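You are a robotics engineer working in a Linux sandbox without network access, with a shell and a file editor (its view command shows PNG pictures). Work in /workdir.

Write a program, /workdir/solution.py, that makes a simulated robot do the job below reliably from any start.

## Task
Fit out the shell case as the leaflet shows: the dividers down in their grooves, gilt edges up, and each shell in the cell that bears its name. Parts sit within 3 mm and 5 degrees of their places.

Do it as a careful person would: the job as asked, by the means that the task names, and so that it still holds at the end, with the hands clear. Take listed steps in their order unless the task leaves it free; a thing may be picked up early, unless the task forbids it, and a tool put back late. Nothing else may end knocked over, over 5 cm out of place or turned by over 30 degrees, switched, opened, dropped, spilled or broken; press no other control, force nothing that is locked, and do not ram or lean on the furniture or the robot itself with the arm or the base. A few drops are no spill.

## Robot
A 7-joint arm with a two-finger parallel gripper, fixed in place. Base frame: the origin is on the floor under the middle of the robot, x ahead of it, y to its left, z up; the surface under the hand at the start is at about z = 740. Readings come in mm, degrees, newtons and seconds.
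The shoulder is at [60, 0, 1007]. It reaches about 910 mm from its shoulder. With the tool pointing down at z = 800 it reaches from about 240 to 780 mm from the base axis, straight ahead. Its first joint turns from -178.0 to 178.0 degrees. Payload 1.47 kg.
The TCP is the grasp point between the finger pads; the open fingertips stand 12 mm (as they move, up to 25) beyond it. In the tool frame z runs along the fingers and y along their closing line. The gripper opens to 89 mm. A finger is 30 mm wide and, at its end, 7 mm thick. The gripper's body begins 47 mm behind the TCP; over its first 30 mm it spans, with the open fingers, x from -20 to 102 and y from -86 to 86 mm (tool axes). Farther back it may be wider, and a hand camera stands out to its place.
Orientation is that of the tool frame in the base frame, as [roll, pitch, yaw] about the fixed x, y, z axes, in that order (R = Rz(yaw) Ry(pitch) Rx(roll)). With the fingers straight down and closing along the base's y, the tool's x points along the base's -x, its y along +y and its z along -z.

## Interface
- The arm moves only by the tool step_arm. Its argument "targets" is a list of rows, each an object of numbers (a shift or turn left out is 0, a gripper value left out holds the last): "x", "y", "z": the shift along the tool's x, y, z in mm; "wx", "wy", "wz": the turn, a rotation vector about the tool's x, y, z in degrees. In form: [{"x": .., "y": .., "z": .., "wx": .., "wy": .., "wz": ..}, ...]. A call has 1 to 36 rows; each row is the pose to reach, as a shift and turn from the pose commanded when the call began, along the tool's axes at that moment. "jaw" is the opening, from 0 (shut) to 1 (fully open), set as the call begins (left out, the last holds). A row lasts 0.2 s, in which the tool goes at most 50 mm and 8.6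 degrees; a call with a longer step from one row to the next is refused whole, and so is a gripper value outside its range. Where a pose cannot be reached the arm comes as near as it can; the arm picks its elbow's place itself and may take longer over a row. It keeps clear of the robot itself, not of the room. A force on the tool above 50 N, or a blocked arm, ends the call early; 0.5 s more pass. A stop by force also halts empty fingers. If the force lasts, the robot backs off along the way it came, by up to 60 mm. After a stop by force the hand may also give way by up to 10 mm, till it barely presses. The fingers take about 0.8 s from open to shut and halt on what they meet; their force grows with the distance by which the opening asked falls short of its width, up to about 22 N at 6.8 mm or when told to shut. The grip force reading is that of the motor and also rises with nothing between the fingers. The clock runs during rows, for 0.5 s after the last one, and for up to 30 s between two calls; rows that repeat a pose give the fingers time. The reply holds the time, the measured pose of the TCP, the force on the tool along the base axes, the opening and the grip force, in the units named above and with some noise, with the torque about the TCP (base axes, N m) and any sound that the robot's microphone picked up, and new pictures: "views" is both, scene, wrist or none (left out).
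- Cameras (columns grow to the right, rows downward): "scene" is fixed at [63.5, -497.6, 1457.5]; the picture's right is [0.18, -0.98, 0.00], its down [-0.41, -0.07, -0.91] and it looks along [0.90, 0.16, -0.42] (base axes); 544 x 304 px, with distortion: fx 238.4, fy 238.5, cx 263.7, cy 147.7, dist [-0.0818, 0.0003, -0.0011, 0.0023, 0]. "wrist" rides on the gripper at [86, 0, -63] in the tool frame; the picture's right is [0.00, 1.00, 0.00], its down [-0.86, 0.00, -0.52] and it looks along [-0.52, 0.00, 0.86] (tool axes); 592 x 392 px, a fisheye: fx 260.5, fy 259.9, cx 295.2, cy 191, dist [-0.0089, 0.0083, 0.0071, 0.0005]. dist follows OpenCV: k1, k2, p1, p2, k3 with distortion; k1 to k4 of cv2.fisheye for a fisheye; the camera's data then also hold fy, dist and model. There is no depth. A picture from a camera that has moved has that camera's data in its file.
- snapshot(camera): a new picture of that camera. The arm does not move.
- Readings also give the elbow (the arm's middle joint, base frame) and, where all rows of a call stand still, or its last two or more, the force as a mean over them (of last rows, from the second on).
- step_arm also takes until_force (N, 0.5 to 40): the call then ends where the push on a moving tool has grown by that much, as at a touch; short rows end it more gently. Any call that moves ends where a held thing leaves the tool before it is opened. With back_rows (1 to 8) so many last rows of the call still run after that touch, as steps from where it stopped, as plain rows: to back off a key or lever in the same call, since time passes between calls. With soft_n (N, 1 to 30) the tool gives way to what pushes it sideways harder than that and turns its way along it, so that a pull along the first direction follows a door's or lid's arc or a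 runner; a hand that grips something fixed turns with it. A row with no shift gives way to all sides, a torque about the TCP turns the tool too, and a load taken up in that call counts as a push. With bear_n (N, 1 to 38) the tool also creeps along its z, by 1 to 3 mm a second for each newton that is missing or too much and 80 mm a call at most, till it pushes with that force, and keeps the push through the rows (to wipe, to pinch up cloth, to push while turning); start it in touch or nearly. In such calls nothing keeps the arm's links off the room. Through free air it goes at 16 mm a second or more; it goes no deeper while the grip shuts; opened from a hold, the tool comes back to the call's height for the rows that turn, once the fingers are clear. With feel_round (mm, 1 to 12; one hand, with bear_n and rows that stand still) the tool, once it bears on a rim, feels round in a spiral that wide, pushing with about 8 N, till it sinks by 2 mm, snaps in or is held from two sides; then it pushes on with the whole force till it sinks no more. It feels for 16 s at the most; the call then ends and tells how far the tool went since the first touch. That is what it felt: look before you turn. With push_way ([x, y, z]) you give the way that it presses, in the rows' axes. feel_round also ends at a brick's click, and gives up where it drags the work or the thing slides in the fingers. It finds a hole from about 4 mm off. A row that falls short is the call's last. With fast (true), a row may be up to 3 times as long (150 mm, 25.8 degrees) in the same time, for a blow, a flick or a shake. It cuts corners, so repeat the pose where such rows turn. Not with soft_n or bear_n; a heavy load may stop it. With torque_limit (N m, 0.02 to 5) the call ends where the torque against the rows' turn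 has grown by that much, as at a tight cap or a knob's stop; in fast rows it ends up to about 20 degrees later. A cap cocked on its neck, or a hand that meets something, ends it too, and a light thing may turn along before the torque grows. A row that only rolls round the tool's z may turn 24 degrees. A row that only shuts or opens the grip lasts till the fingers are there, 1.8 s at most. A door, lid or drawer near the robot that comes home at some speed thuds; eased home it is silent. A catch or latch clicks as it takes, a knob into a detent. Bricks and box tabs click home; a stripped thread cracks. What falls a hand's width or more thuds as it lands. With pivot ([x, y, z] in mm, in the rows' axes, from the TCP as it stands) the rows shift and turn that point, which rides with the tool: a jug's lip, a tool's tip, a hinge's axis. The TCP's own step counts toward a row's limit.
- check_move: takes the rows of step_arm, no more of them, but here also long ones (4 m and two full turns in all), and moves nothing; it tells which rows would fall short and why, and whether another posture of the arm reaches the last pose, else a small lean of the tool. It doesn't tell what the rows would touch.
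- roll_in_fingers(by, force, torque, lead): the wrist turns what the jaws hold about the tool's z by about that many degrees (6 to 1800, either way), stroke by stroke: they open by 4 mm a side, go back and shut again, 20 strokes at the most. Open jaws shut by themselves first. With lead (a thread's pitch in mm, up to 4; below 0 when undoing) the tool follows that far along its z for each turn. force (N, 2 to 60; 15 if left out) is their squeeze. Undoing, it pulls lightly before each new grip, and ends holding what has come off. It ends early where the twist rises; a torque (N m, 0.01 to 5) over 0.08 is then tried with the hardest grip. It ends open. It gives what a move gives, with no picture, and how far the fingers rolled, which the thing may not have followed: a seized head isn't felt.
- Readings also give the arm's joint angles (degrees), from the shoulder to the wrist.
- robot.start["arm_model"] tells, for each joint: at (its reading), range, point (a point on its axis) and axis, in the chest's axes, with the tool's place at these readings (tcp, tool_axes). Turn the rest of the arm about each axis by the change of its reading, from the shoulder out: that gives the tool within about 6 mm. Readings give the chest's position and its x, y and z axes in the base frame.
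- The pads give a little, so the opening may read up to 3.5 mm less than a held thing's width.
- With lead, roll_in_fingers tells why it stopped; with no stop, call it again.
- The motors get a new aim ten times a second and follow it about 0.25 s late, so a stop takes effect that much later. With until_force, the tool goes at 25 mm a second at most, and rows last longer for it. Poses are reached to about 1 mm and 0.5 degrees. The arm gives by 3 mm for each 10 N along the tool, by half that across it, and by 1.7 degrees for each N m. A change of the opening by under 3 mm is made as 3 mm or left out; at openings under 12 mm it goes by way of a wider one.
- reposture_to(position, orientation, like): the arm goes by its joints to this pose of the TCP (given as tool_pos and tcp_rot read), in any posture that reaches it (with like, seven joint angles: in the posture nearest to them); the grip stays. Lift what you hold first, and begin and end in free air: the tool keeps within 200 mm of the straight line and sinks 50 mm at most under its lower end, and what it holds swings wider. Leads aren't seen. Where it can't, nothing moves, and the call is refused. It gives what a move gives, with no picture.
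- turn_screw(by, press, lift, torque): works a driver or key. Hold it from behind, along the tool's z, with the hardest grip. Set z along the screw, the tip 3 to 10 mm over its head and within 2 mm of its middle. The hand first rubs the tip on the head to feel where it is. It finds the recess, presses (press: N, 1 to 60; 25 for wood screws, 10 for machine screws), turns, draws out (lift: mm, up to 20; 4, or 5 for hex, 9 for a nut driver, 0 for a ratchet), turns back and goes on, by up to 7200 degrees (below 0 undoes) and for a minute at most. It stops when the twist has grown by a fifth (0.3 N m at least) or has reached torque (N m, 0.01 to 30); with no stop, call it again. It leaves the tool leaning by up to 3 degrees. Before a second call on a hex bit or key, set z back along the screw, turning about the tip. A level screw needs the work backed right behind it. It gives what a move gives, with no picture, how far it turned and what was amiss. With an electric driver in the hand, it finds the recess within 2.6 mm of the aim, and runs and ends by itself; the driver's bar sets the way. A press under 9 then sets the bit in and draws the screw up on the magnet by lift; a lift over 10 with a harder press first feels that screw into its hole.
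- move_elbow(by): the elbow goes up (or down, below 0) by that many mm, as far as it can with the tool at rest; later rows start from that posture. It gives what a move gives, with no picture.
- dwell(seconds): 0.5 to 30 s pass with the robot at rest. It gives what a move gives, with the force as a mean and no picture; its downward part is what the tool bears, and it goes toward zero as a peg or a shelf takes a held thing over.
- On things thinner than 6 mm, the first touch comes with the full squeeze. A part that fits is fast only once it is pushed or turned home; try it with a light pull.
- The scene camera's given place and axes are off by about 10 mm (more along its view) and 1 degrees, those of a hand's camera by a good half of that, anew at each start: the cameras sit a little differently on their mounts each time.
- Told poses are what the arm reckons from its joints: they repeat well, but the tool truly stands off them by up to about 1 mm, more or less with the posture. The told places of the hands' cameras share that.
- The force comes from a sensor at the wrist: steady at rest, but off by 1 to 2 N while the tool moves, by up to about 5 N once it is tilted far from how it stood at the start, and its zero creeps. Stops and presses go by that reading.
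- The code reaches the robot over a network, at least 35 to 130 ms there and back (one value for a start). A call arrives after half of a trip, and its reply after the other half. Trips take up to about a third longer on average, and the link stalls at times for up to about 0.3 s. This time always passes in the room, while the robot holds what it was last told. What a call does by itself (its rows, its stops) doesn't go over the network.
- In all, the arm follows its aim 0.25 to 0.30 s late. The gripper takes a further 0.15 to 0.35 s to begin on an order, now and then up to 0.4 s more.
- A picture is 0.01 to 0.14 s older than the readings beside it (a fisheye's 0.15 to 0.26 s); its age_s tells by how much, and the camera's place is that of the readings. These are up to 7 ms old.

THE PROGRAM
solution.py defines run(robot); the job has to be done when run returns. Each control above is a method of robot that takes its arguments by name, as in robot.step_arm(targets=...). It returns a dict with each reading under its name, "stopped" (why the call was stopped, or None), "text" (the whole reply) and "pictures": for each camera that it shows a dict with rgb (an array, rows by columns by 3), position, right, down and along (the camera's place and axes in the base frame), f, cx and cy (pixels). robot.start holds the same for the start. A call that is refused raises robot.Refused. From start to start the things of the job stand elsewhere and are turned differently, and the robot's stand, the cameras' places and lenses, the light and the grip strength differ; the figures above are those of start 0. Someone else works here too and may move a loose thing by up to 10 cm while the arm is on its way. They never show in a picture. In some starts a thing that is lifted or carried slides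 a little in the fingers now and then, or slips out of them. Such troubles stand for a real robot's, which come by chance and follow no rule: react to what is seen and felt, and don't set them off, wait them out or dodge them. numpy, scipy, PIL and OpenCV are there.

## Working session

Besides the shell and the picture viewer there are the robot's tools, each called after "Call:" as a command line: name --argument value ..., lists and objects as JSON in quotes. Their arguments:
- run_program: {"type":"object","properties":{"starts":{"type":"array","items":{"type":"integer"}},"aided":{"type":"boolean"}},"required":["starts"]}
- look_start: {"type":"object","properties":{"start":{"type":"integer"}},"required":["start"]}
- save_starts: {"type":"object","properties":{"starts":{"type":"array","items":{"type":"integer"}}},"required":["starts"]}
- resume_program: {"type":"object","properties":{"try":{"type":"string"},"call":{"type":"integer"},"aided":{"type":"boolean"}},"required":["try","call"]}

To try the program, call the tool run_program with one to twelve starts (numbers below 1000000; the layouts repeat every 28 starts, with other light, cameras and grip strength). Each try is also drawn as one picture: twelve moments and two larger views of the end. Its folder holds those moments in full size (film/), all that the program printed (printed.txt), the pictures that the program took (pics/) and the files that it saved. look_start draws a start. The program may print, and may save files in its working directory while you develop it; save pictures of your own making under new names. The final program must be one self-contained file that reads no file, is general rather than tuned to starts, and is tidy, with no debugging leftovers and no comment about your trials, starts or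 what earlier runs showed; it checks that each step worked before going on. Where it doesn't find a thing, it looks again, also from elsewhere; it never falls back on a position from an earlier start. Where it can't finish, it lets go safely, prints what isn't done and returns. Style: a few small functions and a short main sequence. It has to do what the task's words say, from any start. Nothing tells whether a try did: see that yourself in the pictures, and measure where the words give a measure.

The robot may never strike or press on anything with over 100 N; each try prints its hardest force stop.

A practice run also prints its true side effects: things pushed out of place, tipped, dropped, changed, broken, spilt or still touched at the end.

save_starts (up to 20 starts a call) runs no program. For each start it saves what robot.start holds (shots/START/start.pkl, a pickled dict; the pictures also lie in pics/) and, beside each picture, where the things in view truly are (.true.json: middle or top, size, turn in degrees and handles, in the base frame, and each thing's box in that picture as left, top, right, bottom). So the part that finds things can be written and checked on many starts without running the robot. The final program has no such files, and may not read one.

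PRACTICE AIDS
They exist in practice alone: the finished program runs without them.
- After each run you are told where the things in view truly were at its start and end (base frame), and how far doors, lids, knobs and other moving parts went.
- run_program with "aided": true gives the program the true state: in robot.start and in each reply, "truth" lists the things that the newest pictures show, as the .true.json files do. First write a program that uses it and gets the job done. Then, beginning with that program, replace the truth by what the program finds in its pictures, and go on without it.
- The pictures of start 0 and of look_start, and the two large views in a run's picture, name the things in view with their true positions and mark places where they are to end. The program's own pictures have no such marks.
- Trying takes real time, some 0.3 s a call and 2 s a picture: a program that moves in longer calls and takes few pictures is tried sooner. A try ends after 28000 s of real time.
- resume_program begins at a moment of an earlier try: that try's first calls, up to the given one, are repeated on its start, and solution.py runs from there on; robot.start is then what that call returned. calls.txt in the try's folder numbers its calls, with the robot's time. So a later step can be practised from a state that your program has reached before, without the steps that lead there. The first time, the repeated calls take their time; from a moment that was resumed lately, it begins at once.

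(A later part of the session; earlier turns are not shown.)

```bash
cd /workdir && cat src/c_case.py src/d_div.py
```

```text
# ---------------------------------------------------------------- the case and the leaflet

RIM, FLOOR = 774.0, 746.7
OUTSIDE, INSIDE = np.array([130.0, 112.0]), np.array([118.0, 100.0])
CELL = np.array([81.0, 69.0])
WHOLE_TABLE = pose_of(560, 80, RIM), (340, 660)
GILT = (0.5, 0.5, -1)
LEVEL = np.array([10, 10, 0, 3, 0, 0])
CASE = [(FELT, 0.4, patch(96, 78, step=6)), (ROSEWOOD, 0.4, border(124, 106)),
        (CLOTH, 0.2, border(146, 128))]
LEAFLET = [(PAPER, 0.6, patch(2, 204, x=6)), (CLOTH, 0.4, patch(4, 204, x=-9)),
           (PAPER, -0.1, patch(2, 8, 6, 224)), (PAPER, -0.1, patch(2, 8, 6, -224))]


def case_edges(eye, divided=False):
    """The outline of the case as seen from eye (origin on the rim), and its floor or gilt grid."""
    edges = []
    for axis, side in itertools.product((0, 1), (-1, 1)):
        out, along = np.eye(3)[axis] * side, np.eye(3)[1 - axis]
        beyond, length = eye @ out - OUTSIDE[axis], INSIDE[1 - axis] - 8
        lines = [(OUTSIDE[axis], RIM if beyond < 0 else TABLE, -length, length, (-1, 1, 0))]
        if divided:
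            pitch = CELL[1 - axis]
            lines += [(CELL[axis] / 2 - 3 * face, RIM, middle - pitch / 2 + 8, middle + pitch / 2 - 8,
                       face * np.array(GILT)) for face in (-1, 1) for middle in (-pitch, 0, pitch)]
        else:
            lines += [(INSIDE[axis], FLOOR if beyond < -12 else RIM, -length, length, (1, 0, -1))]
        for offset, height, start, end, channel in lines:
            middle = out * offset + [0, 0, height - RIM]
            edges.append(edge(middle + start * along, middle + end * along, out, channel))
    return np.concatenate(edges)


def label_score(view, case):
    """How white the strips are where the names stand, if the case reads this way round."""
    strips = np.stack([patch(100, 3, y=row * CELL[1] + 25) for row in (-1, 0)])
    points = to_world(case - (RIM - FLOOR) * UP, strips)
    return np.sum(PAPER(view.colours(points)) * view.sees(points))


def spot_case(view):
    score, case = search(view, CASE, *WHOLE_TABLE, 5, range(0, 180, 4))
    return case if score > 0.4 else None


def spot_leaflet(view):
    """The middle of the leaflet's lower front edge, heading into the leaflet."""
    score, foot = search(view, LEAFLET, pose_of(820, 100, TABLE), (150, 450), 3, range(-30, 31, 2))
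    return foot if score > 0.72 else None


# ---------------------------------------------------------------- keeping clear

def box(pose, half_x, half_y, height):
    """An obstacle that stands on the table: the pose of its middle, and its half sizes."""
    return pose_of(*pose[:2], TABLE + height / 2, pose[3]), np.array([half_x, half_y, height / 2])


def hand_points(gap):
    """Points on the fingers, their links, the hand's body and its camera, in the tool's frame."""
    tip, inner = -tip_length(gap), gap / 2
    blocks = [(np.linspace(-15, 15, 7), [inner, inner + 7], tip + np.arange(0, 37, 4)),
              ([-8, -3, 3, 8], [inner + 13.8], tip + np.arange(8, 37, 4)),
              ([-15, 0, 15], [inner + 14, inner + 24], [tip + 40]),
              ([-20, 0, 20], [0, inner + 20, inner + 42], [47, 85]),
              ([-40, 40], [0, 40], [80, 160, 240]), ([70, 104], [0, 22], [45, 85]),
              ([-85], [0, 25], [110, 190])]
    half = np.array([point for block in blocks for point in itertools.product(*block)])
    return np.r_[half, half * [1, -1, 1]]


def clearance(pose, gap, obstacles):
    """How near the hand comes to any of the obstacles; below zero it runs into one."""
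    points, nearest = to_world(pose, hand_points(gap)), np.inf
    for middle, half in obstacles:
        beyond = np.abs(to_local(middle, points)) - half
        gaps = np.linalg.norm(np.maximum(beyond, 0), axis=1) + np.minimum(beyond.max(axis=1), 0)
        nearest = min(nearest, gaps.min())
    return nearest


def walls(case, divided=True):
    """The case's walls, and its dividers, as obstacles."""
    lines = [(124, 0, 6, 112), (0, 106, 130, 6), *[(40.5, 0, 3, 100), (0, 34.5, 118, 3)] * divided]
    return [box(moved(case, x * side, y * side), half_x, half_y, RIM - TABLE)
            for x, y, half_x, half_y in lines for side in (-1, 1)]


def leaning_face(foot):
    """The leaflet as an obstacle, with some room to spare."""
    face = compose(foot + pose_of(0, 0, 0, 0, -25), pose_of(90, 0, 150))
    return face, np.array([100.0, 222.0, 170.0])


# ---------------------------------------------------------------- looking around

CRUISE = 850.0
SWERVES = sorted(itertools.product((0, 30, -30, 60, -60, -100, -150), (0, 0.5, 1)),
                 key=lambda swerve: abs(swerve[0]) + 140 * swerve[1])
STATIONS = [pose_of(*(SHOULDER[:2] + out * heading(way)), z, way, pitch)
            for way, out, z, pitch in ((45, 540, 990, 33), (10, 540, 990, 33), (-25, 540, 990, 33),
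                                       (-40, 400, 980, 0), (0, 400, 980, 0), (40, 400, 980, 0))]


class Bench:
    """The arm, and where things were last seen."""

    def __init__(self, robot):
        self.arm = Arm(robot)
        self.case = self.leaflet = self.rack = self.taken_at = None
        self.rack_turn, self.divided = 0, False
        self.shells = {}

    def allows(self, pose, gap=FULL_GAP, spare=0.0):
        return reachable(pose, spare) and (
            self.leaflet is None or clearance(pose, gap, [leaning_face(self.leaflet)]) > 0)

    def route(self, start, goal):
        """Poses by way of which the tool crosses over: straight, swerving, or leaning less."""
        steps = np.linspace(0, 1, 6)[1:, None]
        for spare, (out, upright), part in itertools.product((8, 0), SWERVES, (0.25, 0)):
            vias = [start + t * (goal - start) for t in (part, 1 - part)]
            vias = [via + pose_of(*out * heading(azimuth(via)), 2 * upright * via[4], 0,
                                  -upright * via[4]) for via in vias]
            legs = [(start, vias[0], 0), (*vias, spare), (goal, vias[1], 0)]
            if all(self.allows(pose, self.arm.gap, margin)
                   for a, b, margin in legs for pose in a + steps * (b - a)):
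                return vias if out or upright else []
        return []

    def travel(self, goal, height):
        """Rise to the height, cross over, and go on to the goal."""
        arm = self.arm
        ends = [np.r_[p[:2], max(p[2], height), p[3:]] for p in (arm.aim, goal)]
        for pose in (ends[0], *self.route(*ends), ends[1], goal):
            if np.abs(pose - arm.aim).max() > 0.05:
                arm.go(pose)
        arm.aim = arm.aim + 0.3 * (arm.pose - arm.aim)

    def look_from(self, pose):
        arm = self.arm
        joints = arm.reply["joint angles"]
        if not arm.holding and (abs(joints[2]) > 50 or joints[5] < 0):
            way = azimuth(arm.aim)
            arm.slide(np.r_[arm.aim[:2], max(arm.aim[2], CRUISE), arm.aim[3:]])
            arm.slide(pose_of(*(SHOULDER[:2] + 420 * heading(way)), 960, way))
            arm.straighten()
        self.travel(pose, CRUISE)
        return self.arm.look()

    def look_down(self, target, height, pitches=(25, 33, 15, 5), yaws=None):
        """Look with the camera at this height straight over the target, or as near as it gets."""
        yaws = azimuth(target) + np.array([0, 40, -40, 80, -80]) if yaws is None else yaws
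        for back, yaw, pitch in itertools.product(range(0, 301, 20), yaws, pitches):
            pose = unwound(pose_of(*target[:2], TABLE + height, yaw, pitch))
            pose[:3] -= axes(pose) @ [86, 0, 63] + np.r_[back * heading(azimuth(target)), 0]
            if pose[2] > RIM + 35 and self.allows(pose):
                return self.look_from(pose)
        raise Trouble("there is no place to look from")

    def seek(self, what, spot, near=None, views=()):
        """Try spot on the views at hand, from over the last known place, then from all around."""
        close = (self.look_down(near, 260) for _ in range(near is not None))
        for view in itertools.chain(views, close, map(self.look_from, STATIONS)):
            found = spot(view)
            if found is not None:
                return found
        raise Trouble(f"{what} is not to be seen")


def calibrate(bench):
    """Look at the case from all sides, for its place and the true mounting of the camera."""
    for _ in range(4):
        rough = bench.seek("the case", spot_case, bench.case, [bench.look_down(bench.case, 250)])
        views = [bench.look_down(rough, 250)]
        for turn, height, back in ((-120, 900, 10), (-120, 835, 25), (0, 835, 25), (0, 920, 0),
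                                   (120, 900, 10), (120, 835, 25)):
            pose = moved(pose_of(*rough[:2], height, azimuth(rough) + turn), -back)
            if bench.allows(pose):
                views.append(bench.look_from(pose))
        share, case = fit(views, case_edges, rough, LEVEL, (20, 10, 5, 3), loose_mount=True)
        bench.case = max((case, moved(case, turn=180)), key=lambda c: label_score(views[0], c))
        if share > 0.8:
            bench.arm.mount = views[0].mount
            return
    raise Trouble("the case cannot be measured")


def get_bearings(bench):
    views = [bench.look_from(pose) for pose in STATIONS[:2]][::-1]
    bench.leaflet = bench.seek("the leaflet", spot_leaflet, views=views)
    bench.case = bench.seek("the case", spot_case, views=views)
    calibrate(bench)


def sees_case(bench, view):
    """Measure the case anew in this view. False if it is not where it was."""
    share, case = fit([view], lambda eye: case_edges(eye, bench.divided), bench.case, LEVEL)
    if share > 0.5:
        bench.case = case
    return share > 0.5 or (share > 0.3 and distance(case, bench.case) < 1.5)


def find_case(bench):
    """Look down on the case and measure it, wherever it stands now."""
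    for _ in range(3):
        view = bench.look_down(bench.case, 230)
        if sees_case(bench, view):
            return view
        bench.case = aligned(bench.seek("the case", spot_case, bench.case, [view]), bench.case[3])
    raise Trouble("the case cannot be measured")


def in_case(case, points, margin=0):
    return np.all(np.abs(to_local(case, points)[..., :2]) < OUTSIDE + margin, axis=-1)


def close_on(bench, gap, what):
    """Close the fingers to this gap, and check that they hold something."""
    bench.taken_at = bench.arm.aim
    bench.arm.open_to(gap)
    if not bench.arm.holding:
        raise Trouble(f"the fingers did not get {what}")


def withdraw(arm):
    arm.slide(np.r_[arm.aim[:2], max(arm.aim[2], RIM + 40), arm.aim[3:]], 12)


def let_go(bench):
    """Set down whatever is held where it was taken from, and lift the hand clear."""
    arm = bench.arm
    try:
        if arm.holding:
            if distance(arm.aim, bench.taken_at) > 3:
                bench.travel(bench.taken_at + 50 * UP, CRUISE)
            arm.feel_down(bench.taken_at, 2)
    except Trouble:
        arm.feel_down(np.r_[arm.aim[:2], TABLE, arm.aim[3:]], 0)
    if arm.holding:
        arm.open_to(arm.gap + 5)
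    withdraw(arm)


# ---------------------------------------------------------------- the dividers

HALF_LENGTH = {"long": 122.5, "short": 104.5}
GROOVES = [("long", pose_of(0, 34.5, 0)), ("long", pose_of(0, -34.5, 0)),
           ("short", pose_of(40.5, 0, 0, 90)), ("short", pose_of(-40.5, 0, 0, 90))]
DIVIDER_GAP, SLOT_PITCH = 28.0, 48.0


def divider_pattern(kind):
    half = HALF_LENGTH[kind]
    pattern = [(gold, 0.6, patch(half, 0))]
    for side in (-1, 1):
        pattern += [(gold, -0.3, patch(half, 0, y=9 * side)),
                    (gold, 0.2, patch(6, 0, x=(half - 9) * side)),
                    (gold, -0.2, patch(6, 1, x=(half + 10) * side))]
    return pattern


def divider_edges(kind):
    """The outline of the gilt edge, which the notches cut into three on a long divider."""
    half = HALF_LENGTH[kind]
    edges = []
    for start, end in np.reshape([-half, *[-44, -37, 37, 44] * (kind == "long"), half], (-1, 2)):
        edges += [edge((start + 3, y, 0), (end - 3, y, 0), (0, -y / 3, 0), GILT) for y in (-3, 3)]
        edges += [edge((x, -1, 0), (x, 1, 0), (inward, 0, 0), GILT)
                  for x, inward in ((start, 1), (end, -1))]
    return lambda eye: np.concatenate(edges)


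def measure_divider(view, kind, near):
    """The pose of the middle of the gilt edge, if a divider of this kind stands near there."""
    score, rough = search(view, divider_pattern(kind), near, (30, 12), 1.5, np.arange(-3, 3.1, 0.75))
    for start in (rough, near) * int(score > 0.25):
        share, pose = fit([view], divider_edges(kind), start, LEVEL, (8, 5, 3))
        if share > 0.7:
            return pose
    return None


def spot_rack(view, case):
    """Roughly the pose of one of the dividers that stand outside the case."""
    score, line = search(view, divider_pattern("short"), *WHOLE_TABLE, 3, range(0, 180, 2),
                         lambda points: ~in_case(case, points))
    return line if score > 0.35 else None


def racked_dividers(bench, count):
    """The kinds and poses of the dividers in the rack, from the nearest to the farthest."""
    found = []
    for height in (240, 290, 200):
        line = bench.seek("the rack", lambda view: spot_rack(view, bench.case), bench.rack)
        view, found = bench.look_down(line, height), []
        line = search(view, divider_pattern("short"), line, (30, 24), 2, range(-8, 9))[1]
        for slot in range(-3, 4):
            for kind in HALF_LENGTH:
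                pose = measure_divider(view, kind, moved(line, left=SLOT_PITCH * slot))
                if pose is not None and not in_case(bench.case, pose[:3]):
                    found.append((kind, pose))
                    break
        if len(found) >= count:
            break
    if found:
        bench.rack = np.mean([pose for _, pose in found], axis=0)
    return sorted(found, key=lambda item: distance(item[1], SHOULDER))


def divider_grips():
    """Tool poses in a divider's frame, the handiest first."""
    grips = []
    for offset, pitch in itertools.product((13, 6, 0, -8, -20, -30, -45, -60), range(0, 41, 5)):
        lean = pose_of(offset, 0, -23 if offset > -50 else -17, 0, pitch)
        grip = compose(lean + 15 * np.sin(np.radians(pitch)) * UP, tip_length(6) * UP)
        grips.append((abs(pitch - 24) + abs(offset - 13 + pitch / 3), grip))
    return [grip for _, grip in sorted(grips, key=lambda item: item[0])]


def gripping_pose(bench, divider, grip, obstacles=()):
    """A tool pose that holds the divider so, from either end, with room to lift it; or None."""
    poses = [unwound(compose(moved(divider, turn=turn), grip)) for turn in (0, 180)]
    for pose in sorted(poses, key=lambda pose: abs(pose[3] - azimuth(pose))):
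        if bench.allows(pose) and bench.allows(pose + 60 * UP) and clearance(pose, 14, obstacles) > 2:
            return pose
    return None


def seating_pose(bench, kind, groove, grip):
    around = walls(bench.case, False) + walls(bench.case)[6:] * (kind == "short")
    return gripping_pose(bench, compose(bench.case, groove), grip, around)


def plan_divider(bench, kind, divider, groove):
    """A grip that suits both where the divider stands and its groove; or None."""
    return next((grip for grip in divider_grips() if gripping_pose(bench, divider, grip) is not None
                 and seating_pose(bench, kind, groove, grip) is not None), None)


def grip_divider(bench, kind, divider, grip, pose):
    """Measure the divider once more from just over the tool pose, and take hold of it."""
    arm = bench.arm
    arm.open_to(50)
    divider = measure_divider(bench.look_from(pose + 60 * UP), kind, divider)
    if divider is None:
        raise Trouble(f"the {kind} divider is no longer where it was")
    pose = compose(aligned(divider, pose[3]), grip)
    arm.open_to(DIVIDER_GAP)
    arm.go(pose + 30 * UP)
    arm.go(pose, 3, until_force=5)
    close_on(bench, 0, f"the {kind} divider")


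def turn_rack(bench, handle, angles):
    """Turn the rack on the spot, by the first of the angles that suits, holding a short divider."""
    side = np.sign(to_local(handle, bench.rack_middle[:3])[1])
    middle = moved(handle, left=1.5 * SLOT_PITCH * side)
    for angle, grip in itertools.product(angles, divider_grips()):
        start = gripping_pose(bench, handle, grip)
        turns = np.linspace(0, angle, 20)
        if start is not None and all(bench.allows(turned_about(start, middle, t)) for t in turns):
            grip_divider(bench, "short", handle, grip, start)
            stopped = bench.arm.follow([turned_about(bench.arm.aim, middle, t) for t in turns[1:]],
                                       until_force=12)
            bench.rack_turn += bench.arm.aim[3] - bench.taken_at[3]
            bench.arm.open_to(DIVIDER_GAP)
            withdraw(bench.arm)
            if not stopped:
                return
            break
    raise Trouble("the rack cannot be turned")


def fetch_divider(bench, kind, groove, left):
    """Take the farthest divider of this kind out of the rack, which holds so many; gives the grip.

    A rack that is partly out of reach is turned, and turned back before the last one is taken.
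    """
    for _ in range(4):
        racked = racked_dividers(bench, left)
        divider = next((pose for name, pose in racked[::-1] if name == kind), None)
        if divider is None:
            raise Trouble(f"there is no {kind} divider in the rack")
        if len(racked) == len(GROOVES):
            bench.rack_middle = bench.rack
        grip = plan_divider(bench, kind, divider, groove)
        if len(racked) == 1 and abs(bench.rack_turn) > 8:
            turn_rack(bench, divider, [-bench.rack_turn])
        elif grip is None:
            turn_rack(bench, racked[0][1], [
                angle for angle in sorted(range(-90, 91, 10), key=abs)[1:] if all(
                    plan_divider(bench, name, turned_about(pose, bench.rack_middle, angle * share),
                                 groove) is not None
                    for name, pose in racked for share in (0.65, 1))])
        else:
            grip_divider(bench, kind, divider, grip, gripping_pose(bench, divider, grip))
            return grip
    raise Trouble(f"the {kind} divider is out of reach")


def aim_divider(bench, kind, groove, grip):
    """Bring the held divider just over its groove; gives the tool pose that seats it."""
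    arm, held = bench.arm, inverse(grip)
    for _ in range(3):
        pose = seating_pose(bench, kind, groove, grip)
        if pose is None:
            break
        bench.travel(pose + 45 * UP, RIM + 55)
        view = arm.look()
        if not sees_case(bench, view):
            find_case(bench)
            continue
        divider = fit([view], divider_edges(kind), compose(view.tool, held), [4, 2, 0, 1, 0, 0],
                      (10, 5, 3))[1]
        held = relative(view.tool, divider)
        dbg('held', compose(grip, held), arm.gap)
        pose = compose(aligned(compose(bench.case, groove), pose[3]), inverse(held))
        arm.go(pose + 33 * UP, 10)
        return pose
    raise Trouble(f"the {kind} divider cannot be brought over its groove")


def lower_divider(arm, seat):
    """Lower the divider into its groove, trying a little to each side where it catches."""
    for shift in ((0, 0), (0, 0), (0.7, 0), (-0.7, 0), (0, 0.6), (0, -0.6), (1.5, 0), (-1.5, 0),
                  (0, 1.3), (0, -1.3), (2.5, 0), (-2.5, 0)):
        pose = moved(seat, *shift)
        arm.slide(pose + min(arm.aim[2] + 1.5 - seat[2], 33) * UP)
        arm.slide(pose - UP, 1, until_force=2.2)
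        dbg('  lower', shift, round(arm.pose[2] - seat[2], 1), arm.reply['force'], arm.reply['ft_torque'])
        if not arm.holding:
            break
        if arm.pose[2] < seat[2] + 3:
            return
    raise Trouble("the divider does not go into its groove")


def pressed_home(bench, kind, groove):
    """Press on the gilt edge with shut fingers. True if it is level with the rim."""
    arm = bench.arm
    seats = (seating_pose(bench, kind, groove, grip) for grip in divider_grips())
    seat = next((seat for seat in seats if seat is not None), None)
    if seat is None:
        raise Trouble(f"the {kind} divider is out of reach in the case")
    touch = seat + (RIM - to_world(seat, [-15, 0, -tip_length(0)])[2]) * UP
    arm.open_to(0)
    bench.travel(touch + 15 * UP, CRUISE)
    height = arm.feel_down(touch, 5, 8)
    withdraw(arm)
    dbg('pressed', round(height, 1))
    return abs(height) < 2


def fit_divider(bench, index):
    """Set a divider into its groove, until it is seen and felt to be down in it."""
    kind, groove = GROOVES[index]
    arm = bench.arm
    for _ in range(4):
        arm.open_to(FULL_GAP)
        divider = measure_divider(find_case(bench), kind, compose(bench.case, groove))
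        if divider is None:
            grip = fetch_divider(bench, kind, groove, len(GROOVES) - index)
        elif distance(divider, compose(bench.case, groove)) < 2.5 and pressed_home(bench, kind, groove):
            dbg('seated', compose(inverse(compose(bench.case, groove)), divider))
            return
        else:
            grip = plan_divider(bench, kind, divider, groove)
            grip_divider(bench, kind, divider, grip, gripping_pose(bench, divider, grip))
        arm.go(arm.aim + 15 * UP, 5)
        arm.go(arm.aim + 35 * UP, 15)
        lower_divider(arm, aim_divider(bench, kind, groove, grip))
        arm.open_to(14)
        withdraw(arm)
    raise Trouble(f"the {kind} divider is not down in its groove")
```

```bash
cd /workdir && cat src/e_shellsee.py
```

```text
# ---------------------------------------------------------------- the shells

def arc(half_x, half_y, angles, x=0.0, y=0.0):
    return heading(np.array(angles)).T * [half_x, half_y] + [x, y]


def mirrored(*half):
    return np.r_[half, np.array(half[::-1]) * [1, -1]]


def fivefold(*points):
    return np.concatenate([np.array(points) @ [heading(a), heading(a + 90)] for a in range(0, 360, 72)])


class Shell:
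    """A kind of shell, in the frame in which the leaflet shows it.

    Level is the height of its outline. Where the outline fits in several turns, the light marks
    (or dark ones, with a contrast of -1) tell them apart.
    """

    def __init__(self, name, cell, colour, height, level, outline, turns=1, marks=(), contrast=1):
        self.name, self.cell, self.height, self.level = name, CELL * cell, height, level
        self.turns, self.marks, self.contrast = turns, np.array(marks), contrast
        self.colour = np.float32(colour)
        ring = np.r_[outline, outline[:1]]
        along = np.r_[0, np.cumsum(np.linalg.norm(np.diff(ring, axis=0), axis=1))]
        steps = np.linspace(0, along[-1], 80, endpoint=False)
        self.outline = np.c_[tuple(np.interp(steps, along, ring[:, i]) for i in (0, 1)) + (0 * steps,)]
        self.inward = unit(np.cross(UP[:3], np.gradient(self.outline, axis=0)))
        self.inward *= -np.sign(np.sum(self.inward * self.outline))
        length, width = np.ptp(self.outline[:, :2], axis=0)
        self.slender, self.wide = length > 1.3 * width, width > 48
        self.holds = (0, 180) if self.slender else (90, 270)
        self.waist = -13 if name == "turret" else -99
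        self.hover = min(level - 3.5, 2.5) if level > 3 else -0.8
        self.paint = paint(tint(self.colour), (0.12 + 0.2 * (name == "starfish"), 0.13, 0.6))

    def pattern(self, like):
        body = np.concatenate([self.outline * size for size in (0.3, 0.55, 0.7, 0.85)])
        return [(like, 1, body), (like, -0.7, self.outline - 4 * self.inward)]

    def against(self, ground):
        """A function that tells the shell (1) from this ground (0), in light or shadow."""
        way = unit(self.colour - (self.colour @ unit(ground)) * unit(ground))
        full = min(0.7 * unit(self.colour) @ way, 0.28)
        return lambda rgb: np.clip(rgb @ way / (np.linalg.norm(rgb, axis=-1) + 20) / full, 0, 1)


ROUND = range(0, 360, 10)
SHELLS = [
    Shell("scallop", (-1, 1), (220, 148, 160), 15, 2, mirrored(
        (24.3, 14.7), (18, 15), (15.3, 13), (2, 27.3), (-6, 26.8), (-13.7, 23.3), (-20.2, 16.3),
        (-23.7, 8), (-24.5, 1))[:, ::-1]),
    Shell("whelk", (0, 1), (205, 142, 80), 27, 13, mirrored(
        (-29.3, 0.7), (-12, 6.7), (3.5, 14), (12.5, 15), (16, 11), (20, 10), (29.3, 0.5))),
    Shell("cockle", (1, 1), (165, 149, 111), 19, 3, arc(21.9, 23.9, ROUND), 360, np.concatenate(
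        [arc(21.8 * f, 23.9 * f, np.arange(3, 360, 12), y=10.7 * (1 - f))
         for f in np.arange(0.35, 0.83, 0.05)])),
    Shell("cowrie", (-1, 0), (88, 58, 44), 20, 8, mirrored(
        (-23.7, 3), (-21, 8.5), (-15.3, 12.7), (-7, 15.3), (2, 15), (13.3, 12), (19.3, 8), (23.8, 2)),
        2, [(-19.3, 5.3), (8.5, 9), (8.4, 0), (-15.2, 6.7), (13.8, 7.1), (-1.9, 6.5), (-7.9, -1.9)]),
    Shell("starfish", (0, 0), (155, 42, 32), 14, 3, fivefold((27.5, 0), (21.3, 4), (10.2, 7.4), (10.4, 19)),
          5, [(-13.9, 11.6), (14.1, 0.4), (4.5, -8.1), (-12.4, 5.8), (8.2, -1.9), (-0.7, 8.1), (8.8, -16.4)]),
    Shell("moon snail", (1, 0), (160, 176, 190), 21, 6, arc(19.9, 19.9, ROUND), 360, np.r_[
        arc(15.2, 15.2, range(86, 168, 4)), arc(10.1, 10.1, range(232, 360, 8), x=1.9)], -1),
    Shell("turret", (-1, -1), (210, 203, 128), 18, 9, mirrored(
        (-31.5, 1), (-30.3, 3.3), (-26.5, 5.3), (-23.5, 9.3), (-20.5, 10.3), (18, 3.5), (31.5, 0.7))),
    Shell("urchin", (0, -1), (135, 172, 128), 22, 8, arc(20.9, 20.9, ROUND), 360, np.r_[
        fivefold(*np.concatenate([arc(r, r, (3, 21)) for r in (11, 15)])),
        [(14.9, 11.1), (-0.7, -18.9), (18.4, -3.7), (1.6, 7.7), (-5.1, -17.2), (11.7, -6.9),
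         (-14.4, -7.2), (7, 11.6)]]),
    Shell("olive", (1, -1), (122, 100, 165), 20, 10, mirrored(
        (-25.8, 1), (-24.3, 3.7), (-16.7, 8), (-3.5, 10.5), (8, 11), (15.7, 9), (18.5, 5), (25.8, 0.5))),
]


def settle(view, shell, solid, pose):
    """Lay the outline evenly on the edge of the solid patch; gives the share that fits, and pose."""
    soft = cv2.GaussianBlur(solid(view.colours(grid(pose, 44, 44, 0.5))), (0, 0), 2.6)

    def misses(change):
        places = (to_world(pose_of(*change[:2], 0, change[2]), shell.outline)[:, 1::-1] + 44) * 2
        return np.r_[ndimage.map_coordinates(soft, places.T, order=1) - 0.6 - change[3], change / 50]

    best = optimize.least_squares(misses, np.zeros(4), loss="cauchy", f_scale=0.12)
    even = (np.abs(best.fun[:-4]) < 0.17).mean() * (abs(best.x[3]) < 0.36)
    return even, moved(pose, *best.x[:2], turn=best.x[2])


def turn_by_marks(view, shell, pose):
    """Of the turns that the outline allows, the one in which the shell's marks show best."""
    dome = grid(np.zeros(6), 32, 32, 0.25)
    bulge = 1 - np.sum((dome[..., :2] / shell.outline[:, :2].max(axis=0)) ** 2, axis=-1)
    dome[..., 2] = (shell.height - shell.level) * np.sqrt(np.maximum(bulge, 0))
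    shade = np.log(view.colours(to_world(pose, dome))[..., 1] + 12)
    detail = cv2.GaussianBlur(shade, (0, 0), 1.5) - cv2.GaussianBlur(shade, (0, 0), 8)
    turns = np.arange(0, 360, 360 / shell.turns)
    marks = np.stack([shell.marks @ [heading(turn), heading(turn + 90)] for turn in turns])
    scores = [shell.contrast * sample(detail, (marks + shift[:2] + 32) * 4).mean(axis=1)
              for shift in patch(0.3, 0.3, step=0.3)]
    return moved(pose, turn=turns[np.max(scores, axis=0).argmax()])


def measure_shell(view, shell, near, reach=16):
    """The shell's pose, if it lies near there; near is at the height of what it lies on."""
    score, pose = search(view, shell.pattern(shell.paint), near + shell.level * UP, (reach, reach),
                         2, range(0, 360, 15))
    around = view.colours(grid(pose, 36, 36, 3)).reshape(-1, 3)
    solid = shell.against(np.average(around, axis=0, weights=CLOTH(around) + FELT(around) + 1e-9))
    rims = [(solid, side, shell.outline + 1.5 * side * shell.inward) for side in (1, -1)]
    pose = search(view, shell.pattern(solid) + rims, pose, (10, 10), 0.5, range(0, 360, 4))[1]
    share, pose = settle(view, shell, solid, pose)
    if shell.turns > 1:
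        pose = turn_by_marks(view, shell, pose)
    return score, share, pose - shell.level * UP


def spot_shell(view, shell, allowed=None):
    pattern = shell.pattern(shell.paint) + [(CLOTH, 0.5, border(38, 38))]
    area, half = WHOLE_TABLE
    return search(view, pattern, area - 25 * UP, half, 3, range(0, 360 // shell.turns, 20), allowed)
```

```bash
cd /workdir && cat src/f_shellmove.py src/x_main.py src/dev.py; cat build.sh resume.sh
```

```text
# ---------------------------------------------------------------- moving the shells

LAY = -4.0
PLAY = 1.6


def shell_place(case, shell, lay=LAY):
    """Where the leaflet shows the shell: in the middle of its cell, a little below the name."""
    middle = (shell.outline.min(axis=0) + shell.outline.max(axis=0)) / 2
    return compose(case, pose_of(shell.cell[0] - middle[0], shell.cell[1] + lay, FLOOR - RIM))


class Grip:
    """A hold on a shell: the tool's pose in the shell's frame, with the tips on the ground.

    A slender shell that is taken askew turns square to the fingers as they close.
    """

    def __init__(self, shell, turn, pitch):
        square = pose_of(0, 0, 0, 180 * round(turn / 180) if shell.slender else turn)
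        spots = to_local(square, shell.outline[shell.outline[:, 0] > shell.waist])
        right, left = (spots[side > side.max() - 0.2].mean(axis=0) for side in (-spots[:, 1], spots[:, 1]))
        spread, (ahead, aside, _) = abs(left[0] - right[0]), (left + right) / 2
        behind = min(shell.level / np.tan(np.radians(2 * pitch + 0.01)), 15)
        slack = max(min(behind - 8 - spread / 2, abs(ahead)), 0)
        if shell.waist > -30:
            ahead, slack = (shell.waist + 15) * heading(square[3])[0], 0
        middle = moved(square, ahead - slack * np.sign(ahead), aside, turn=turn - square[3])
        spots = to_local(middle, shell.outline)
        self.skew, self.width = abs(turn - square[3]), left[1] - right[1]
        self.span = 2 * np.abs(spots[np.abs(spots[:, 0]) < 22, 1]).max()
        self.sound = self.skew <= 54 and spread <= 2 * behind + 3
        self.pose = compose(moved(middle, -behind) + pose_of(0, 0, 0, 0, pitch),
                            pose_of(15, 0, tip_length(self.width)))

    def on(self, pose):
        return unwound(compose(pose, self.pose))


def first_clear(start, end, gap, obstacles, margin=0.5):
    """The first pose on the way from start to end at which the hand is clear; or None."""
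    poses = np.linspace(start, end, int(2 * np.linalg.norm((end - start)[:3])) + 2)
    return next((pose for pose in poses if clearance(pose, gap, obstacles) > margin), None)


def surroundings(bench, shell):
    """Everything that the hand has to keep off while it handles this shell."""
    others = [box(pose, *np.abs(other.outline[:, :2]).max(axis=0) + 1, other.height)
              for other, pose in bench.shells.items()
              if other is not shell and not in_case(bench.case, pose[:3])]
    return walls(bench.case) + others + [box(bench.rack_middle, 90, 100, 15)]


def opening(bench, shell, pose, grip):
    """How wide the fingers can be as they come down for this grip; None if they cannot come."""
    tool, obstacles = grip.on(pose), surroundings(bench, shell)
    if all(bench.allows(tool + up * UP, grip.span + 10) for up in (0, 50)):
        for room in (10, 7, 4):
            if all(clearance(tool + up * UP, grip.span + room, obstacles) > room / 5 - 0.7
                   for up in (0, 15, 30)):
                return grip.span + room
    return None


def entry(bench, shell, grip):
    """The lowest tool pose in the shell's cell at which the fingers can let go; or None."""
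    tool = grip.on(shell_place(bench.case, shell, -1 if shell.slender else -2.5))
    tool = first_clear(tool, tool + (30 if shell.wide else 0) * UP, grip.width + PLAY,
                       walls(bench.case), 0.3)
    if tool is not None and all(bench.allows(tool + up * UP, grip.width) for up in (0, 40)):
        return tool
    return None


def direct_grip(bench, shell, pose):
    """A grip that takes the shell from this pose straight to its place; or None."""
    for pitch in (0, 10, 20):
        grips = [Grip(shell, turn, pitch) for turn in shell.holds]
        grips = [grip for grip in grips if grip.sound and opening(bench, shell, pose, grip)
                 and entry(bench, shell, grip) is not None]
        if grips:
            return min(grips, key=lambda grip: abs(wrap(grip.on(pose)[3] - azimuth(pose))))
    return None


def spare_grips(bench, shell, pose):
    """All grips that can take the shell from this pose, the surest first."""
    grips = [(pitch, Grip(shell, turn, pitch))
             for turn in range(0, 360, 18) for pitch in range(0, 51, 10)]
    grips.sort(key=lambda item: item[0] + 1.5 * item[1].skew)
    return (grip for _, grip in grips if grip.sound and opening(bench, shell, pose, grip))


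def take_shell(bench, shell, pose, grip):
    """Feel for the ground on both sides of the shell, grip it and lift it over the case's rim."""
    arm, tool, gap = bench.arm, grip.on(pose), opening(bench, shell, pose, grip)
    shorter = (tip_length(grip.width) - tip_length(gap)) * np.cos(np.radians(tool[4]))
    arm.open_to(gap)
    bench.travel(tool + 35 * UP, RIM + 40)
    ground = arm.feel_down(tool - shorter * UP, 3)
    if ground > 2:
        raise Trouble(f"the fingers came down on something by the {shell.name}")
    arm.go(tool + (ground + shell.hover) * UP)
    close_on(bench, grip.width - 9, f"the {shell.name}")
    dbg('  took', shell.name, 'turn', grip.pose[3], 'pitch', round(grip.pose[4]), 'w', round(grip.width, 1), 'open', round(gap, 1), 'gap', arm.gap, 'ground', round(ground, 1), arm.reply['force'])
    arm.go(tool + 48 * UP, 10)
    if not arm.holding:
        raise Trouble(f"the {shell.name} slipped out")


def come_free(arm, rest, gap):
    """Open and withdraw from a cell, but not while a finger leans on a divider and would lift it."""
    arm.open_to(gap)
    for _ in range(3):
        push = (arm.force - rest) @ axes(arm.aim)[:, 1]
        if abs(push) < 0.8:
            break
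        dbg('  unload', round(push, 1), arm.reply['grip_force'])
        arm.slide(moved(arm.aim, left=0.5 * np.sign(push)))
    withdraw(arm)


def lay_in_cell(bench, shell, grip):
    """Lay the held shell in its place, or let it go as low over it as the fingers fit."""
    arm = bench.arm
    for _ in range(3):
        bench.travel(grip.on(shell_place(bench.case, shell)) + 42 * UP, 0)
        if sees_case(bench, arm.look()):
            break
        find_case(bench)
    tool, place = entry(bench, shell, grip), grip.on(shell_place(bench.case, shell))
    if tool is None:
        raise Trouble(f"the cell of the {shell.name} is out of reach")
    bench.shells[shell] = shell_place(bench.case, shell)
    arm.go(np.r_[tool[:2], place[2] + 36, tool[3:]])
    rest, height = arm.force, arm.feel_down(tool, 0 if shell.wide else 3)
    dbg('  laid', 'drop', round(tool[2] - place[2], 1), 'met', round(height, 1), arm.reply['force'], arm.gap)
    if height > 5 or not arm.holding:
        raise Trouble(f"the {shell.name} does not go into its cell")
    tool[2] = place[2] = arm.pose[2]
    nearest = first_clear(place, tool, arm.gap + PLAY, walls(bench.case), 0.1)
    if nearest is not None and not shell.wide:
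        arm.go(nearest)
    come_free(arm, rest, arm.gap + PLAY + shell.wide)


def free_spots(bench, shell, view):
    """Bare places on the table, well within reach, the nearest to the shell first."""
    spots = [pose_of(*(SHOULDER[:2] + out * heading(way)), TABLE)
             for out in range(360, 601, 40) for way in range(-40, 41, 5)]
    taken = [pose for other, pose in bench.shells.items() if other is not shell]
    for spot in sorted(spots, key=lambda spot: distance(spot, bench.shells[shell])):
        around = grid(spot, 45, 45, 5)
        if (all(distance(spot, pose) > 80 for pose in taken) and not in_case(bench.case, spot[:3], 70)
                and np.mean(CLOTH(view.colours(around)) * view.sees(around) > 0.3) > 0.97):
            yield spot


def restage(bench, shell, pose):
    """Lay the shell on a bare place, turned so that it can be taken straight to its cell."""
    arm, yaw = bench.arm, bench.case[3]
    view = bench.look_down(pose_of(*(SHOULDER[:2] + 480 * heading(azimuth(pose))), 0), 280)
    spots = list(itertools.islice(free_spots(bench, shell, view), 5))
    for grip in spare_grips(bench, shell, pose):
        for spot, turn in itertools.product(spots, sorted(range(-180, 180, 30), key=abs)):
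            goal = moved(spot, turn=pose[3] + turn)
            square = moved(goal, turn=wrap(grip.pose[3], 180) * shell.slender)
            if opening(bench, shell, goal, grip) and all(
                    direct_grip(bench, shell, moved(square, turn=t)) for t in (-25, 0, 25)):
                take_shell(bench, shell, pose, grip)
                bench.travel(grip.on(goal) + 48 * UP, 0)
                bench.shells[shell] = goal
                arm.feel_down(grip.on(goal), 3)
                arm.open_to(arm.gap + 8)
                return withdraw(arm)
    raise Trouble(f"there is no way to take hold of the {shell.name}")


def pinches(bench, shell, pose, goal):
    """Ways to draw the shell to the goal by its flanks: worth, gap, width, first and last pose."""
    off, obstacles = relative(pose, goal), walls(bench.case)
    twist, shift = np.clip(wrap(off[3]), -30, 30), np.hypot(*off[:2])
    if shell.wide:
        goal, twist = moved(pose, *off[:2] * (1 + 1.2 / max(shift, 2))), twist + np.clip(twist / 2, -2, 2)
    for turn in range(0, 360, 180 if shell.slender else 18):
        grip = Grip(shell, turn, 0)
        ends = [grip.on(pose), grip.on(np.r_[goal[:3], pose[3] + twist, 0, 0])]
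        ends[1][3] = ends[0][3] + twist
        gap = next((gap for gap in np.arange(grip.width + 8, 5, -1)
                    if all(clearance(end, gap, obstacles) > 1.3 for end in ends)), 0)
        if gap and all(bench.allows(end + up * UP, gap) for end in ends for up in (0, 40)):
            along = abs(heading(turn + 90) @ off[:2]) / max(shift, abs(twist), 1)
            yield min(gap / grip.width, 1.1) + 0.4 * along, gap, grip.width, *ends


def draw_shell(bench, shell, pose, goal, choice):
    """Draw the shell to the goal in its cell: pinched, or pressed on its flanks if those are flat."""
    arm = bench.arm
    ways = sorted(pinches(bench, shell, pose, goal), key=lambda way: -way[0])[:4]
    if not ways:
        raise Trouble(f"the {shell.name} cannot be reached in its cell")
    _, gap, width, start, end = ways[choice % len(ways)]
    arm.open_to(gap)
    bench.travel(start + 32 * UP, RIM + 40)
    rest = arm.force
    arm.slide(start - 2 * UP, 1.5, until_force=2.5)
    height = arm.pose[2] - start[2]
    dbg('  draw', 'turn', round(wrap(start[3] - pose[3])), 'gap', round(gap, 1), round(width, 1), 'h', round(height, 1), arm.force - rest, arm.gap, 0 + (height < shell.level + 4 and not shell.wide))
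    if height < shell.level + 4 and not shell.wide:
        down = (height - 0.5 if height > 2 else max(shell.hover, 0)) * UP
        arm.open_to(min(gap, width - 2) - 4, start + down)
        arm.follow(np.linspace(start, end, 9)[1:] + down)
        gap = min(arm.gap + PLAY, gap)
    elif height < shell.height + 1:
        arm.follow(np.linspace(start, end, 7)[[0, 0, 0, 1, 2, 3, 4, 5, 6]] + height * UP, bear_n=3)
    come_free(arm, rest, gap)


def survey(bench, shells):
    """Look over the table from all stations, and note where each of the shells shows best."""
    views = [bench.look_from(pose) for pose in STATIONS]
    for shell in shells:
        spot = best_of(spot_shell(view, shell, lambda points: ~in_case(bench.case, points))
                       for view in views)[1]
        bench.shells[shell] = pose_of(*spot[:2], TABLE)


def locate_shell(bench, shell):
    """Measure the shell where it was last seen; if it is not there, look for it all over."""
    bench.arm.open_to(FULL_GAP)
    for attempt in range(3):
        near = bench.shells[shell]
        view = bench.look_down(near, 170)
        if in_case(bench.case, near[:3], 60) and not sees_case(bench, view):
            dbg('  case unseen')
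            before, _ = bench.case, find_case(bench)
            if in_case(before, near[:3]):
                near = compose(bench.case, relative(before, near))
            view = bench.look_down(near, 170)
        score, share, pose = measure_shell(view, shell, near)
        dbg(' see', shell.name, round(score, 2), round(share, 2), pose[:4])
        if score > 0.2 and share > 0.5:
            bench.shells[shell] = pose
            return pose
        survey(bench, [shell])
    raise Trouble(f"the {shell.name} is not to be seen")


def place_shell(bench, shell):
    """Move the shell until it is seen in its place. True if it was there already."""
    for moves in range(7):
        pose = locate_shell(bench, shell)
        off = relative(shell_place(bench.case, shell), pose)
        inside = in_case(bench.case, pose[:3])
        if inside: dbg('OFF', shell.name, off[:2], round(wrap(off[3]), 1))
        if np.hypot(*off[:2]) < 2.1 + 0.08 * moves and abs(wrap(off[3])) < 3 + 0.2 * moves:
            return moves == 0
        grip = np.hypot(*off[:2]) > 25 and direct_grip(bench, shell, pose)
        if grip:
            take_shell(bench, shell, pose, grip)
            lay_in_cell(bench, shell, grip)
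        elif np.hypot(*off[:2]) < 25:
            draw_shell(bench, shell, pose, shell_place(bench.case, shell), moves // 3)
        else:
            dbg(' restage', shell.name)
            restage(bench, shell, pose)
    raise Trouble(f"the {shell.name} does not stay in its place")


# ---------------------------------------------------------------- the job

def attempt(bench, step, *arguments, tries=3):
    """Run a step, anew after any trouble. Gives its result; raises the last trouble."""
    for left in reversed(range(tries)):
        try:
            return step(bench, *arguments)
        except Trouble as trouble:
            dbg('TROUBLE', trouble)
            let_go(bench)
            if not left:
                raise


def lay_out_shells(bench, order):
    """Go through all shells once. Gives how many had to be moved, and what is amiss."""
    moved_ones, amiss = 0, []
    for shell in order:
        try:
            moved_ones += not attempt(bench, place_shell, shell, tries=2)
        except Trouble as trouble:
            amiss.append(str(trouble))
    return moved_ones, amiss


def run(robot):
    bench = Bench(robot)
    try:
        attempt(bench, get_bearings)
        for index in range(len(GROOVES)):
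            attempt(bench, fit_divider, index)
        bench.divided = True
        survey(bench, SHELLS)
        source = np.mean(list(bench.shells.values()), axis=0)
        order = sorted(SHELLS, key=lambda shell: -distance(shell_place(bench.case, shell), source))
        for _ in range(3):
            dbg('ROUND')
            changes, amiss = lay_out_shells(bench, order)
            if not changes:
                break
            for kind, groove in GROOVES[2:]:
                pressed_home(bench, kind, groove)
        print("Not done:", amiss) if amiss else print("Done.")
    except Trouble as trouble:
        print("Not done:", trouble)
    bench.arm.open_to(FULL_GAP)
    find_case(bench)

# ---- development hooks
import pickle, traceback
LOG = []
np.set_printoptions(precision=1, suppress=True, linewidth=200)
DBG = open('dbg.txt', 'w')
SPY = []
def dbg(*a): print(SPY[0].n, *a, file=DBG, flush=True)
KNOWN={'stopped','text','t','tool_pos','tcp_rot','force','ft_torque','finger_gap','grip_force','joint angles','elbow','chest position','chest axes','pictures','truth','mean force',"joints allow a turn about the tool's z of",'arm_model'}
class Spy:
    def __init__(s, robot):
        s._r = robot; s.start = robot.start; s.Refused = robot.Refused; s.n = 0; s.out = open('calls_log.txt', 'w')
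        LOG.append(('start', robot.start)); SPY[:] = [s]
    def __getattr__(s, name):
        f = getattr(s._r, name)
        def g(**kw):
            import sys
            fr = sys._getframe(1).f_locals
            r = f(**kw); s.n += 1
            st = [x.name for x in traceback.extract_stack()[:-1] if x.name not in ('follow', 'g', 'go', 'slide', '<genexpr>')]
            st = st[len(st) - st[::-1].index('run'):] if 'run' in st else st
            if 'tool_pos' in r:
                print(s.n, r['t'], '>'.join(st[-3:]), np.round(measured_pose(r), 1).tolist(), 'e', (np.round(measured_pose(r) - fr['poses'][-1], 1)[:4].tolist() if 'poses' in fr else ''), 'F', r['force'], r['ft_torque'], 'g', r['finger_gap'], r['grip_force'], 'j', [round(j) for j in r['joint angles']], {k: v for k, v in kw.items() if k not in ('targets', 'views')}, (r['stopped'] or '')[:60], [(k[:40], str(v)[:90]) for k, v in r.items() if k not in KNOWN and not k.startswith('stopped')] or '', file=s.out, flush=True)
            if 'held thing left' in (r.get('stopped') or ''): dbg('LOST', r['t'], '>'.join(st[-3:]), measured_pose(r), 'gap', r['finger_gap'])
            for q in r.get('truth') or []:
                key = (q['name'], q['tilt'] // 6)
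                if q['tilt'] > 5 and ('shell' in q['name'] or 'divider' in q['name'] or 'star' in q['name']) and 'leaflet' not in q['name'] and key not in TILTS: TILTS.add(key); dbg('TILT', q['name'], q['centre'], q['yaw'], q['tilt'])
            if BENCH: STATES[s.n] = state_of(BENCH[0])
            if r.get('pictures'): LOG.append(((s.n, st), dict(r, mount=fr['self'].mount.copy())))
            return r
        return g
BENCH, STATES, TILTS = [], {}, set()
_told = told_mount
def told_mount(reply): return np.zeros(6) if 'STATE' in globals() else _told(reply)
_init = Bench.__init__
def _bench_init(self, robot):
    _init(self, robot); BENCH[:] = [self]
    if 'STATE' in globals():
        for k, v in STATE.items():
            if k == 'shells': self.shells = {q: np.array(v[q.name]) for q in SHELLS if q.name in v}
            elif k == 'mount': setattr(self.arm, k, np.array(v))
            else: setattr(self, k, np.array(v) if isinstance(v, list) else v)
        self.arm.aim = self.arm.pose
Bench.__init__ = _bench_init
def state_of(b):
    L = lambda v: np.round(v, 3).tolist() if isinstance(v, (np.ndarray, np.floating)) else v
    d = {k: L(v) for k, v in vars(b).items() if k not in ('arm', 'shells')}
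    return dict(d, mount=L(b.arm.mount), shells={q.name: L(v) for q, v in b.shells.items()})
_run = run
def run(robot):
    try:
        _run(Spy(robot))
    finally:
        pickle.dump(LOG, open('log.pkl', 'wb')); pickle.dump(STATES, open('states.pkl', 'wb'))
#!/bin/bash
cd /workdir; cat src/[a-w]_*.py $1 src/dev.py > solution.py; python3 -m py_compile solution.py
#!/bin/bash
# resume.sh main run_dir call : builds solution.py with the bench state of that moment
./build.sh $1
python - <<P >> solution.py
import pickle
print('STATE =', pickle.load(open('runs/$2/states.pkl','rb'))[$3])
P
```

```bash
cd /workdir && cat lib.py summ.py cl.py show.py ed.py draws.py; ls; ls runs | tr '\n' ' '; df -h . | tail -1
```

```text
import glob
for f in sorted(glob.glob('src/[a-w]_*.py')): exec(compile(open(f).read(),f,'exec'))
from ds import *
np.set_printoptions(precision=2,suppress=True,linewidth=200)
Z=np.zeros(6)
def tpose(r,name,z=None):
    t=[q for q in r['truth'] if name in q['name']][0]
    return pose_of(*t['centre'][:2],t['centre'][2] if z is None else z,t['yaw'])
def dbg(*a): print(*a)
def RL(run,s):
    L=log(s,run); return {t[0]:(t[1],r) for t,r in L if t!='start'}
def VV(r): return View(r,r['mount'])
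def draw(v,pts,col=(255,0,0),im=None,k=2):
    if im is None: im=cv2.resize(np.clip(v.rgb,0,255).astype(np.uint8),None,fx=k,fy=k,interpolation=cv2.INTER_CUBIC)
    for p in v.project(np.array(pts)): cv2.circle(im,(int(round((p[0]+.5)*k-.5)),int(round((p[1]+.5)*k-.5))),1,col,-1)
    return im
import sys,glob,re
for d in sorted(glob.glob(f'runs/{sys.argv[1]}_start*'),key=lambda d:int(d.split('start')[1])):
    L=open(d+'/dbg.txt').read().splitlines()
    last=open(d+'/calls_log.txt').read().splitlines()[-1].split()[:2]
    print('==',d[5:],last,'draws',sum(' draw ' in l for l in L),'lowers',sum(' lower ' in l for l in L),open(d+'/printed.txt').read().strip()[-200:])
    for l in L:
        if re.search('LOST|TILT|TROUBLE|NOTE',l) and not re.search('LOST.*(draw_shell|come_free)',l): print('   ',l.replace('the arm stopped on its way: stopped in row','st').replace('; the commanded pose is now the measured one','')[:150])
import sys,re
run,a,b=sys.argv[1],int(sys.argv[2]),int(sys.argv[3])
for l in open(f'runs/{run}/calls_log.txt'):
    n=int(l.split()[0])
    if a<=n<=b:
        l=re.sub(r'(\w+>)+(\w+>\w+)',r'\2',l.strip()); l=l.replace(', ',' ').replace('stopped in row','st').replace("{}","").replace('until_force','uf')
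        if len(sys.argv)<5: l=re.sub(r' j \[[^\]]*\]','',l)
        print(l[:200])
from lib import *
S={s.name.split()[0]:s for s in SHELLS}
def seen(run,s,k,name):
    import re
    l=[l for l in open(f'runs/{run}_start{s}/dbg.txt') if l.startswith(f'{k}  see {name}')][0]
    p=[float(x) for x in re.search(r'\[(.*)\]',l)[1].split()]
    return VV(RL(run,s)[k][1]), pose_of(*p)
def crop(v,shell,pose,half=48,px=300,gain=1.3):
    p=pose_of(*pose[:2],pose[2]+shell.level,0); step=2*half/px
    im=np.clip(v.colours(grid(p,half,half,step))*gain,0,255).astype(np.uint8)[:px,:px].copy()
    for q in to_local(p,to_world(pose+shell.level*UP,shell.outline))[::2]: cv2.circle(im,(int((q[0]+half)/step),int((q[1]+half)/step)),1,(255,0,255),-1)
    return im[::-1].copy()
import re
def sub(path, old, new):
    path='src/'+path; s=open(path).read(); assert s.count(old)==1,(path,old,s.count(old)); open(path,'w').write(s.replace(old,new))
def fn(path, name, new):
    path='src/'+path; s=open(path).read(); i=s.index(f'def {name}('); m=re.search(r'\n\n\n(?=\S)',s[i:]); j=i+m.start()+1 if m else len(s)
    open(path,'w').write(s[:i]+new.lstrip('\n')+s[j:] if new else s[:i]+s[j+2:])
import sys,re,glob,collections
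out=collections.defaultdict(list)
for f in sorted(glob.glob(f'runs/{sys.argv[1]}_start*/dbg.txt')):
    s=f.split('start')[1].split('/')[0]; last=None; act=None
    for l in open(f):
        m=re.match(r'(\d+) OFF ([a-z ]+) \[ *(\S+) +(\S+) *\] (\S+)',l)
        if m:
            o=tuple(float(x) for x in m.groups()[2:])
            if act and last and last[0]==m[2]: out[m[2]].append(f"S{s}@{m[1]} {last[1]}>{o} {act}".replace(', ',' '))
            last=(m[2],o); act=None
        m=re.match(r'\d+ +draw turn (\S+) gap (\S+) \S+ h (\S+) .*?\] (\S+) (\S+)',l)
        if m: act=f't{m[1]} g{float(m[2]):.0f} h{float(m[3]):.0f} f{float(m[5]):.0f}'
        if 'draw blocked' in l: act='blocked'
for k in out:
    if len(sys.argv)<3 or k.split()[0] in sys.argv[2:]: print(k,len(out[k])); print('  '+'\n  '.join(out[k][:40]))
__pycache__
avg.pkl
ba0.py
build.sh
cam0.py
cl.py
col.py
details.pkl
draws.py
ds.py
ed.py
explib.py
geo0.py
incell.py
lib.py
mont.py
mount0.pkl
mounts.pkl
nres.py
pics
plan_test.py
resume.sh
runs
shellviews.pkl
shots
show.py
solution.py
src
src_ctx5
start0
summ.py
t.py
t2.py
tr.py
view
002_start1 004_start0 005_start0 006_start0 007_start1 007_start13 007_start15 007_start17 007_start2 007_start25 007_start27 007_start3 007_start4 007_start5 007_start7 007_start9 008_start1 009_start2 010_start2 011_start1 012_start1 012_start4 012_start5 012_start7 013_start1 013_start4 013_start5 013_start7 014_start5 015_start5 016_start5 017_start5 018_start0 018_start1 018_start10 018_start11 018_start12 018_start2 018_start3 018_start5 018_start6 018_start8 019_start0 020_start0 021_start0 022_start5 023_start5 024_start5 025_start0 026_start0 027_start114 027_start116 027_start118 027_start119 027_start120 027_start121 027_start122 027_start123 027_start124 027_start126 027_start128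 027_start129 /dev/vda        252G  6.6G   75G   9% /
```

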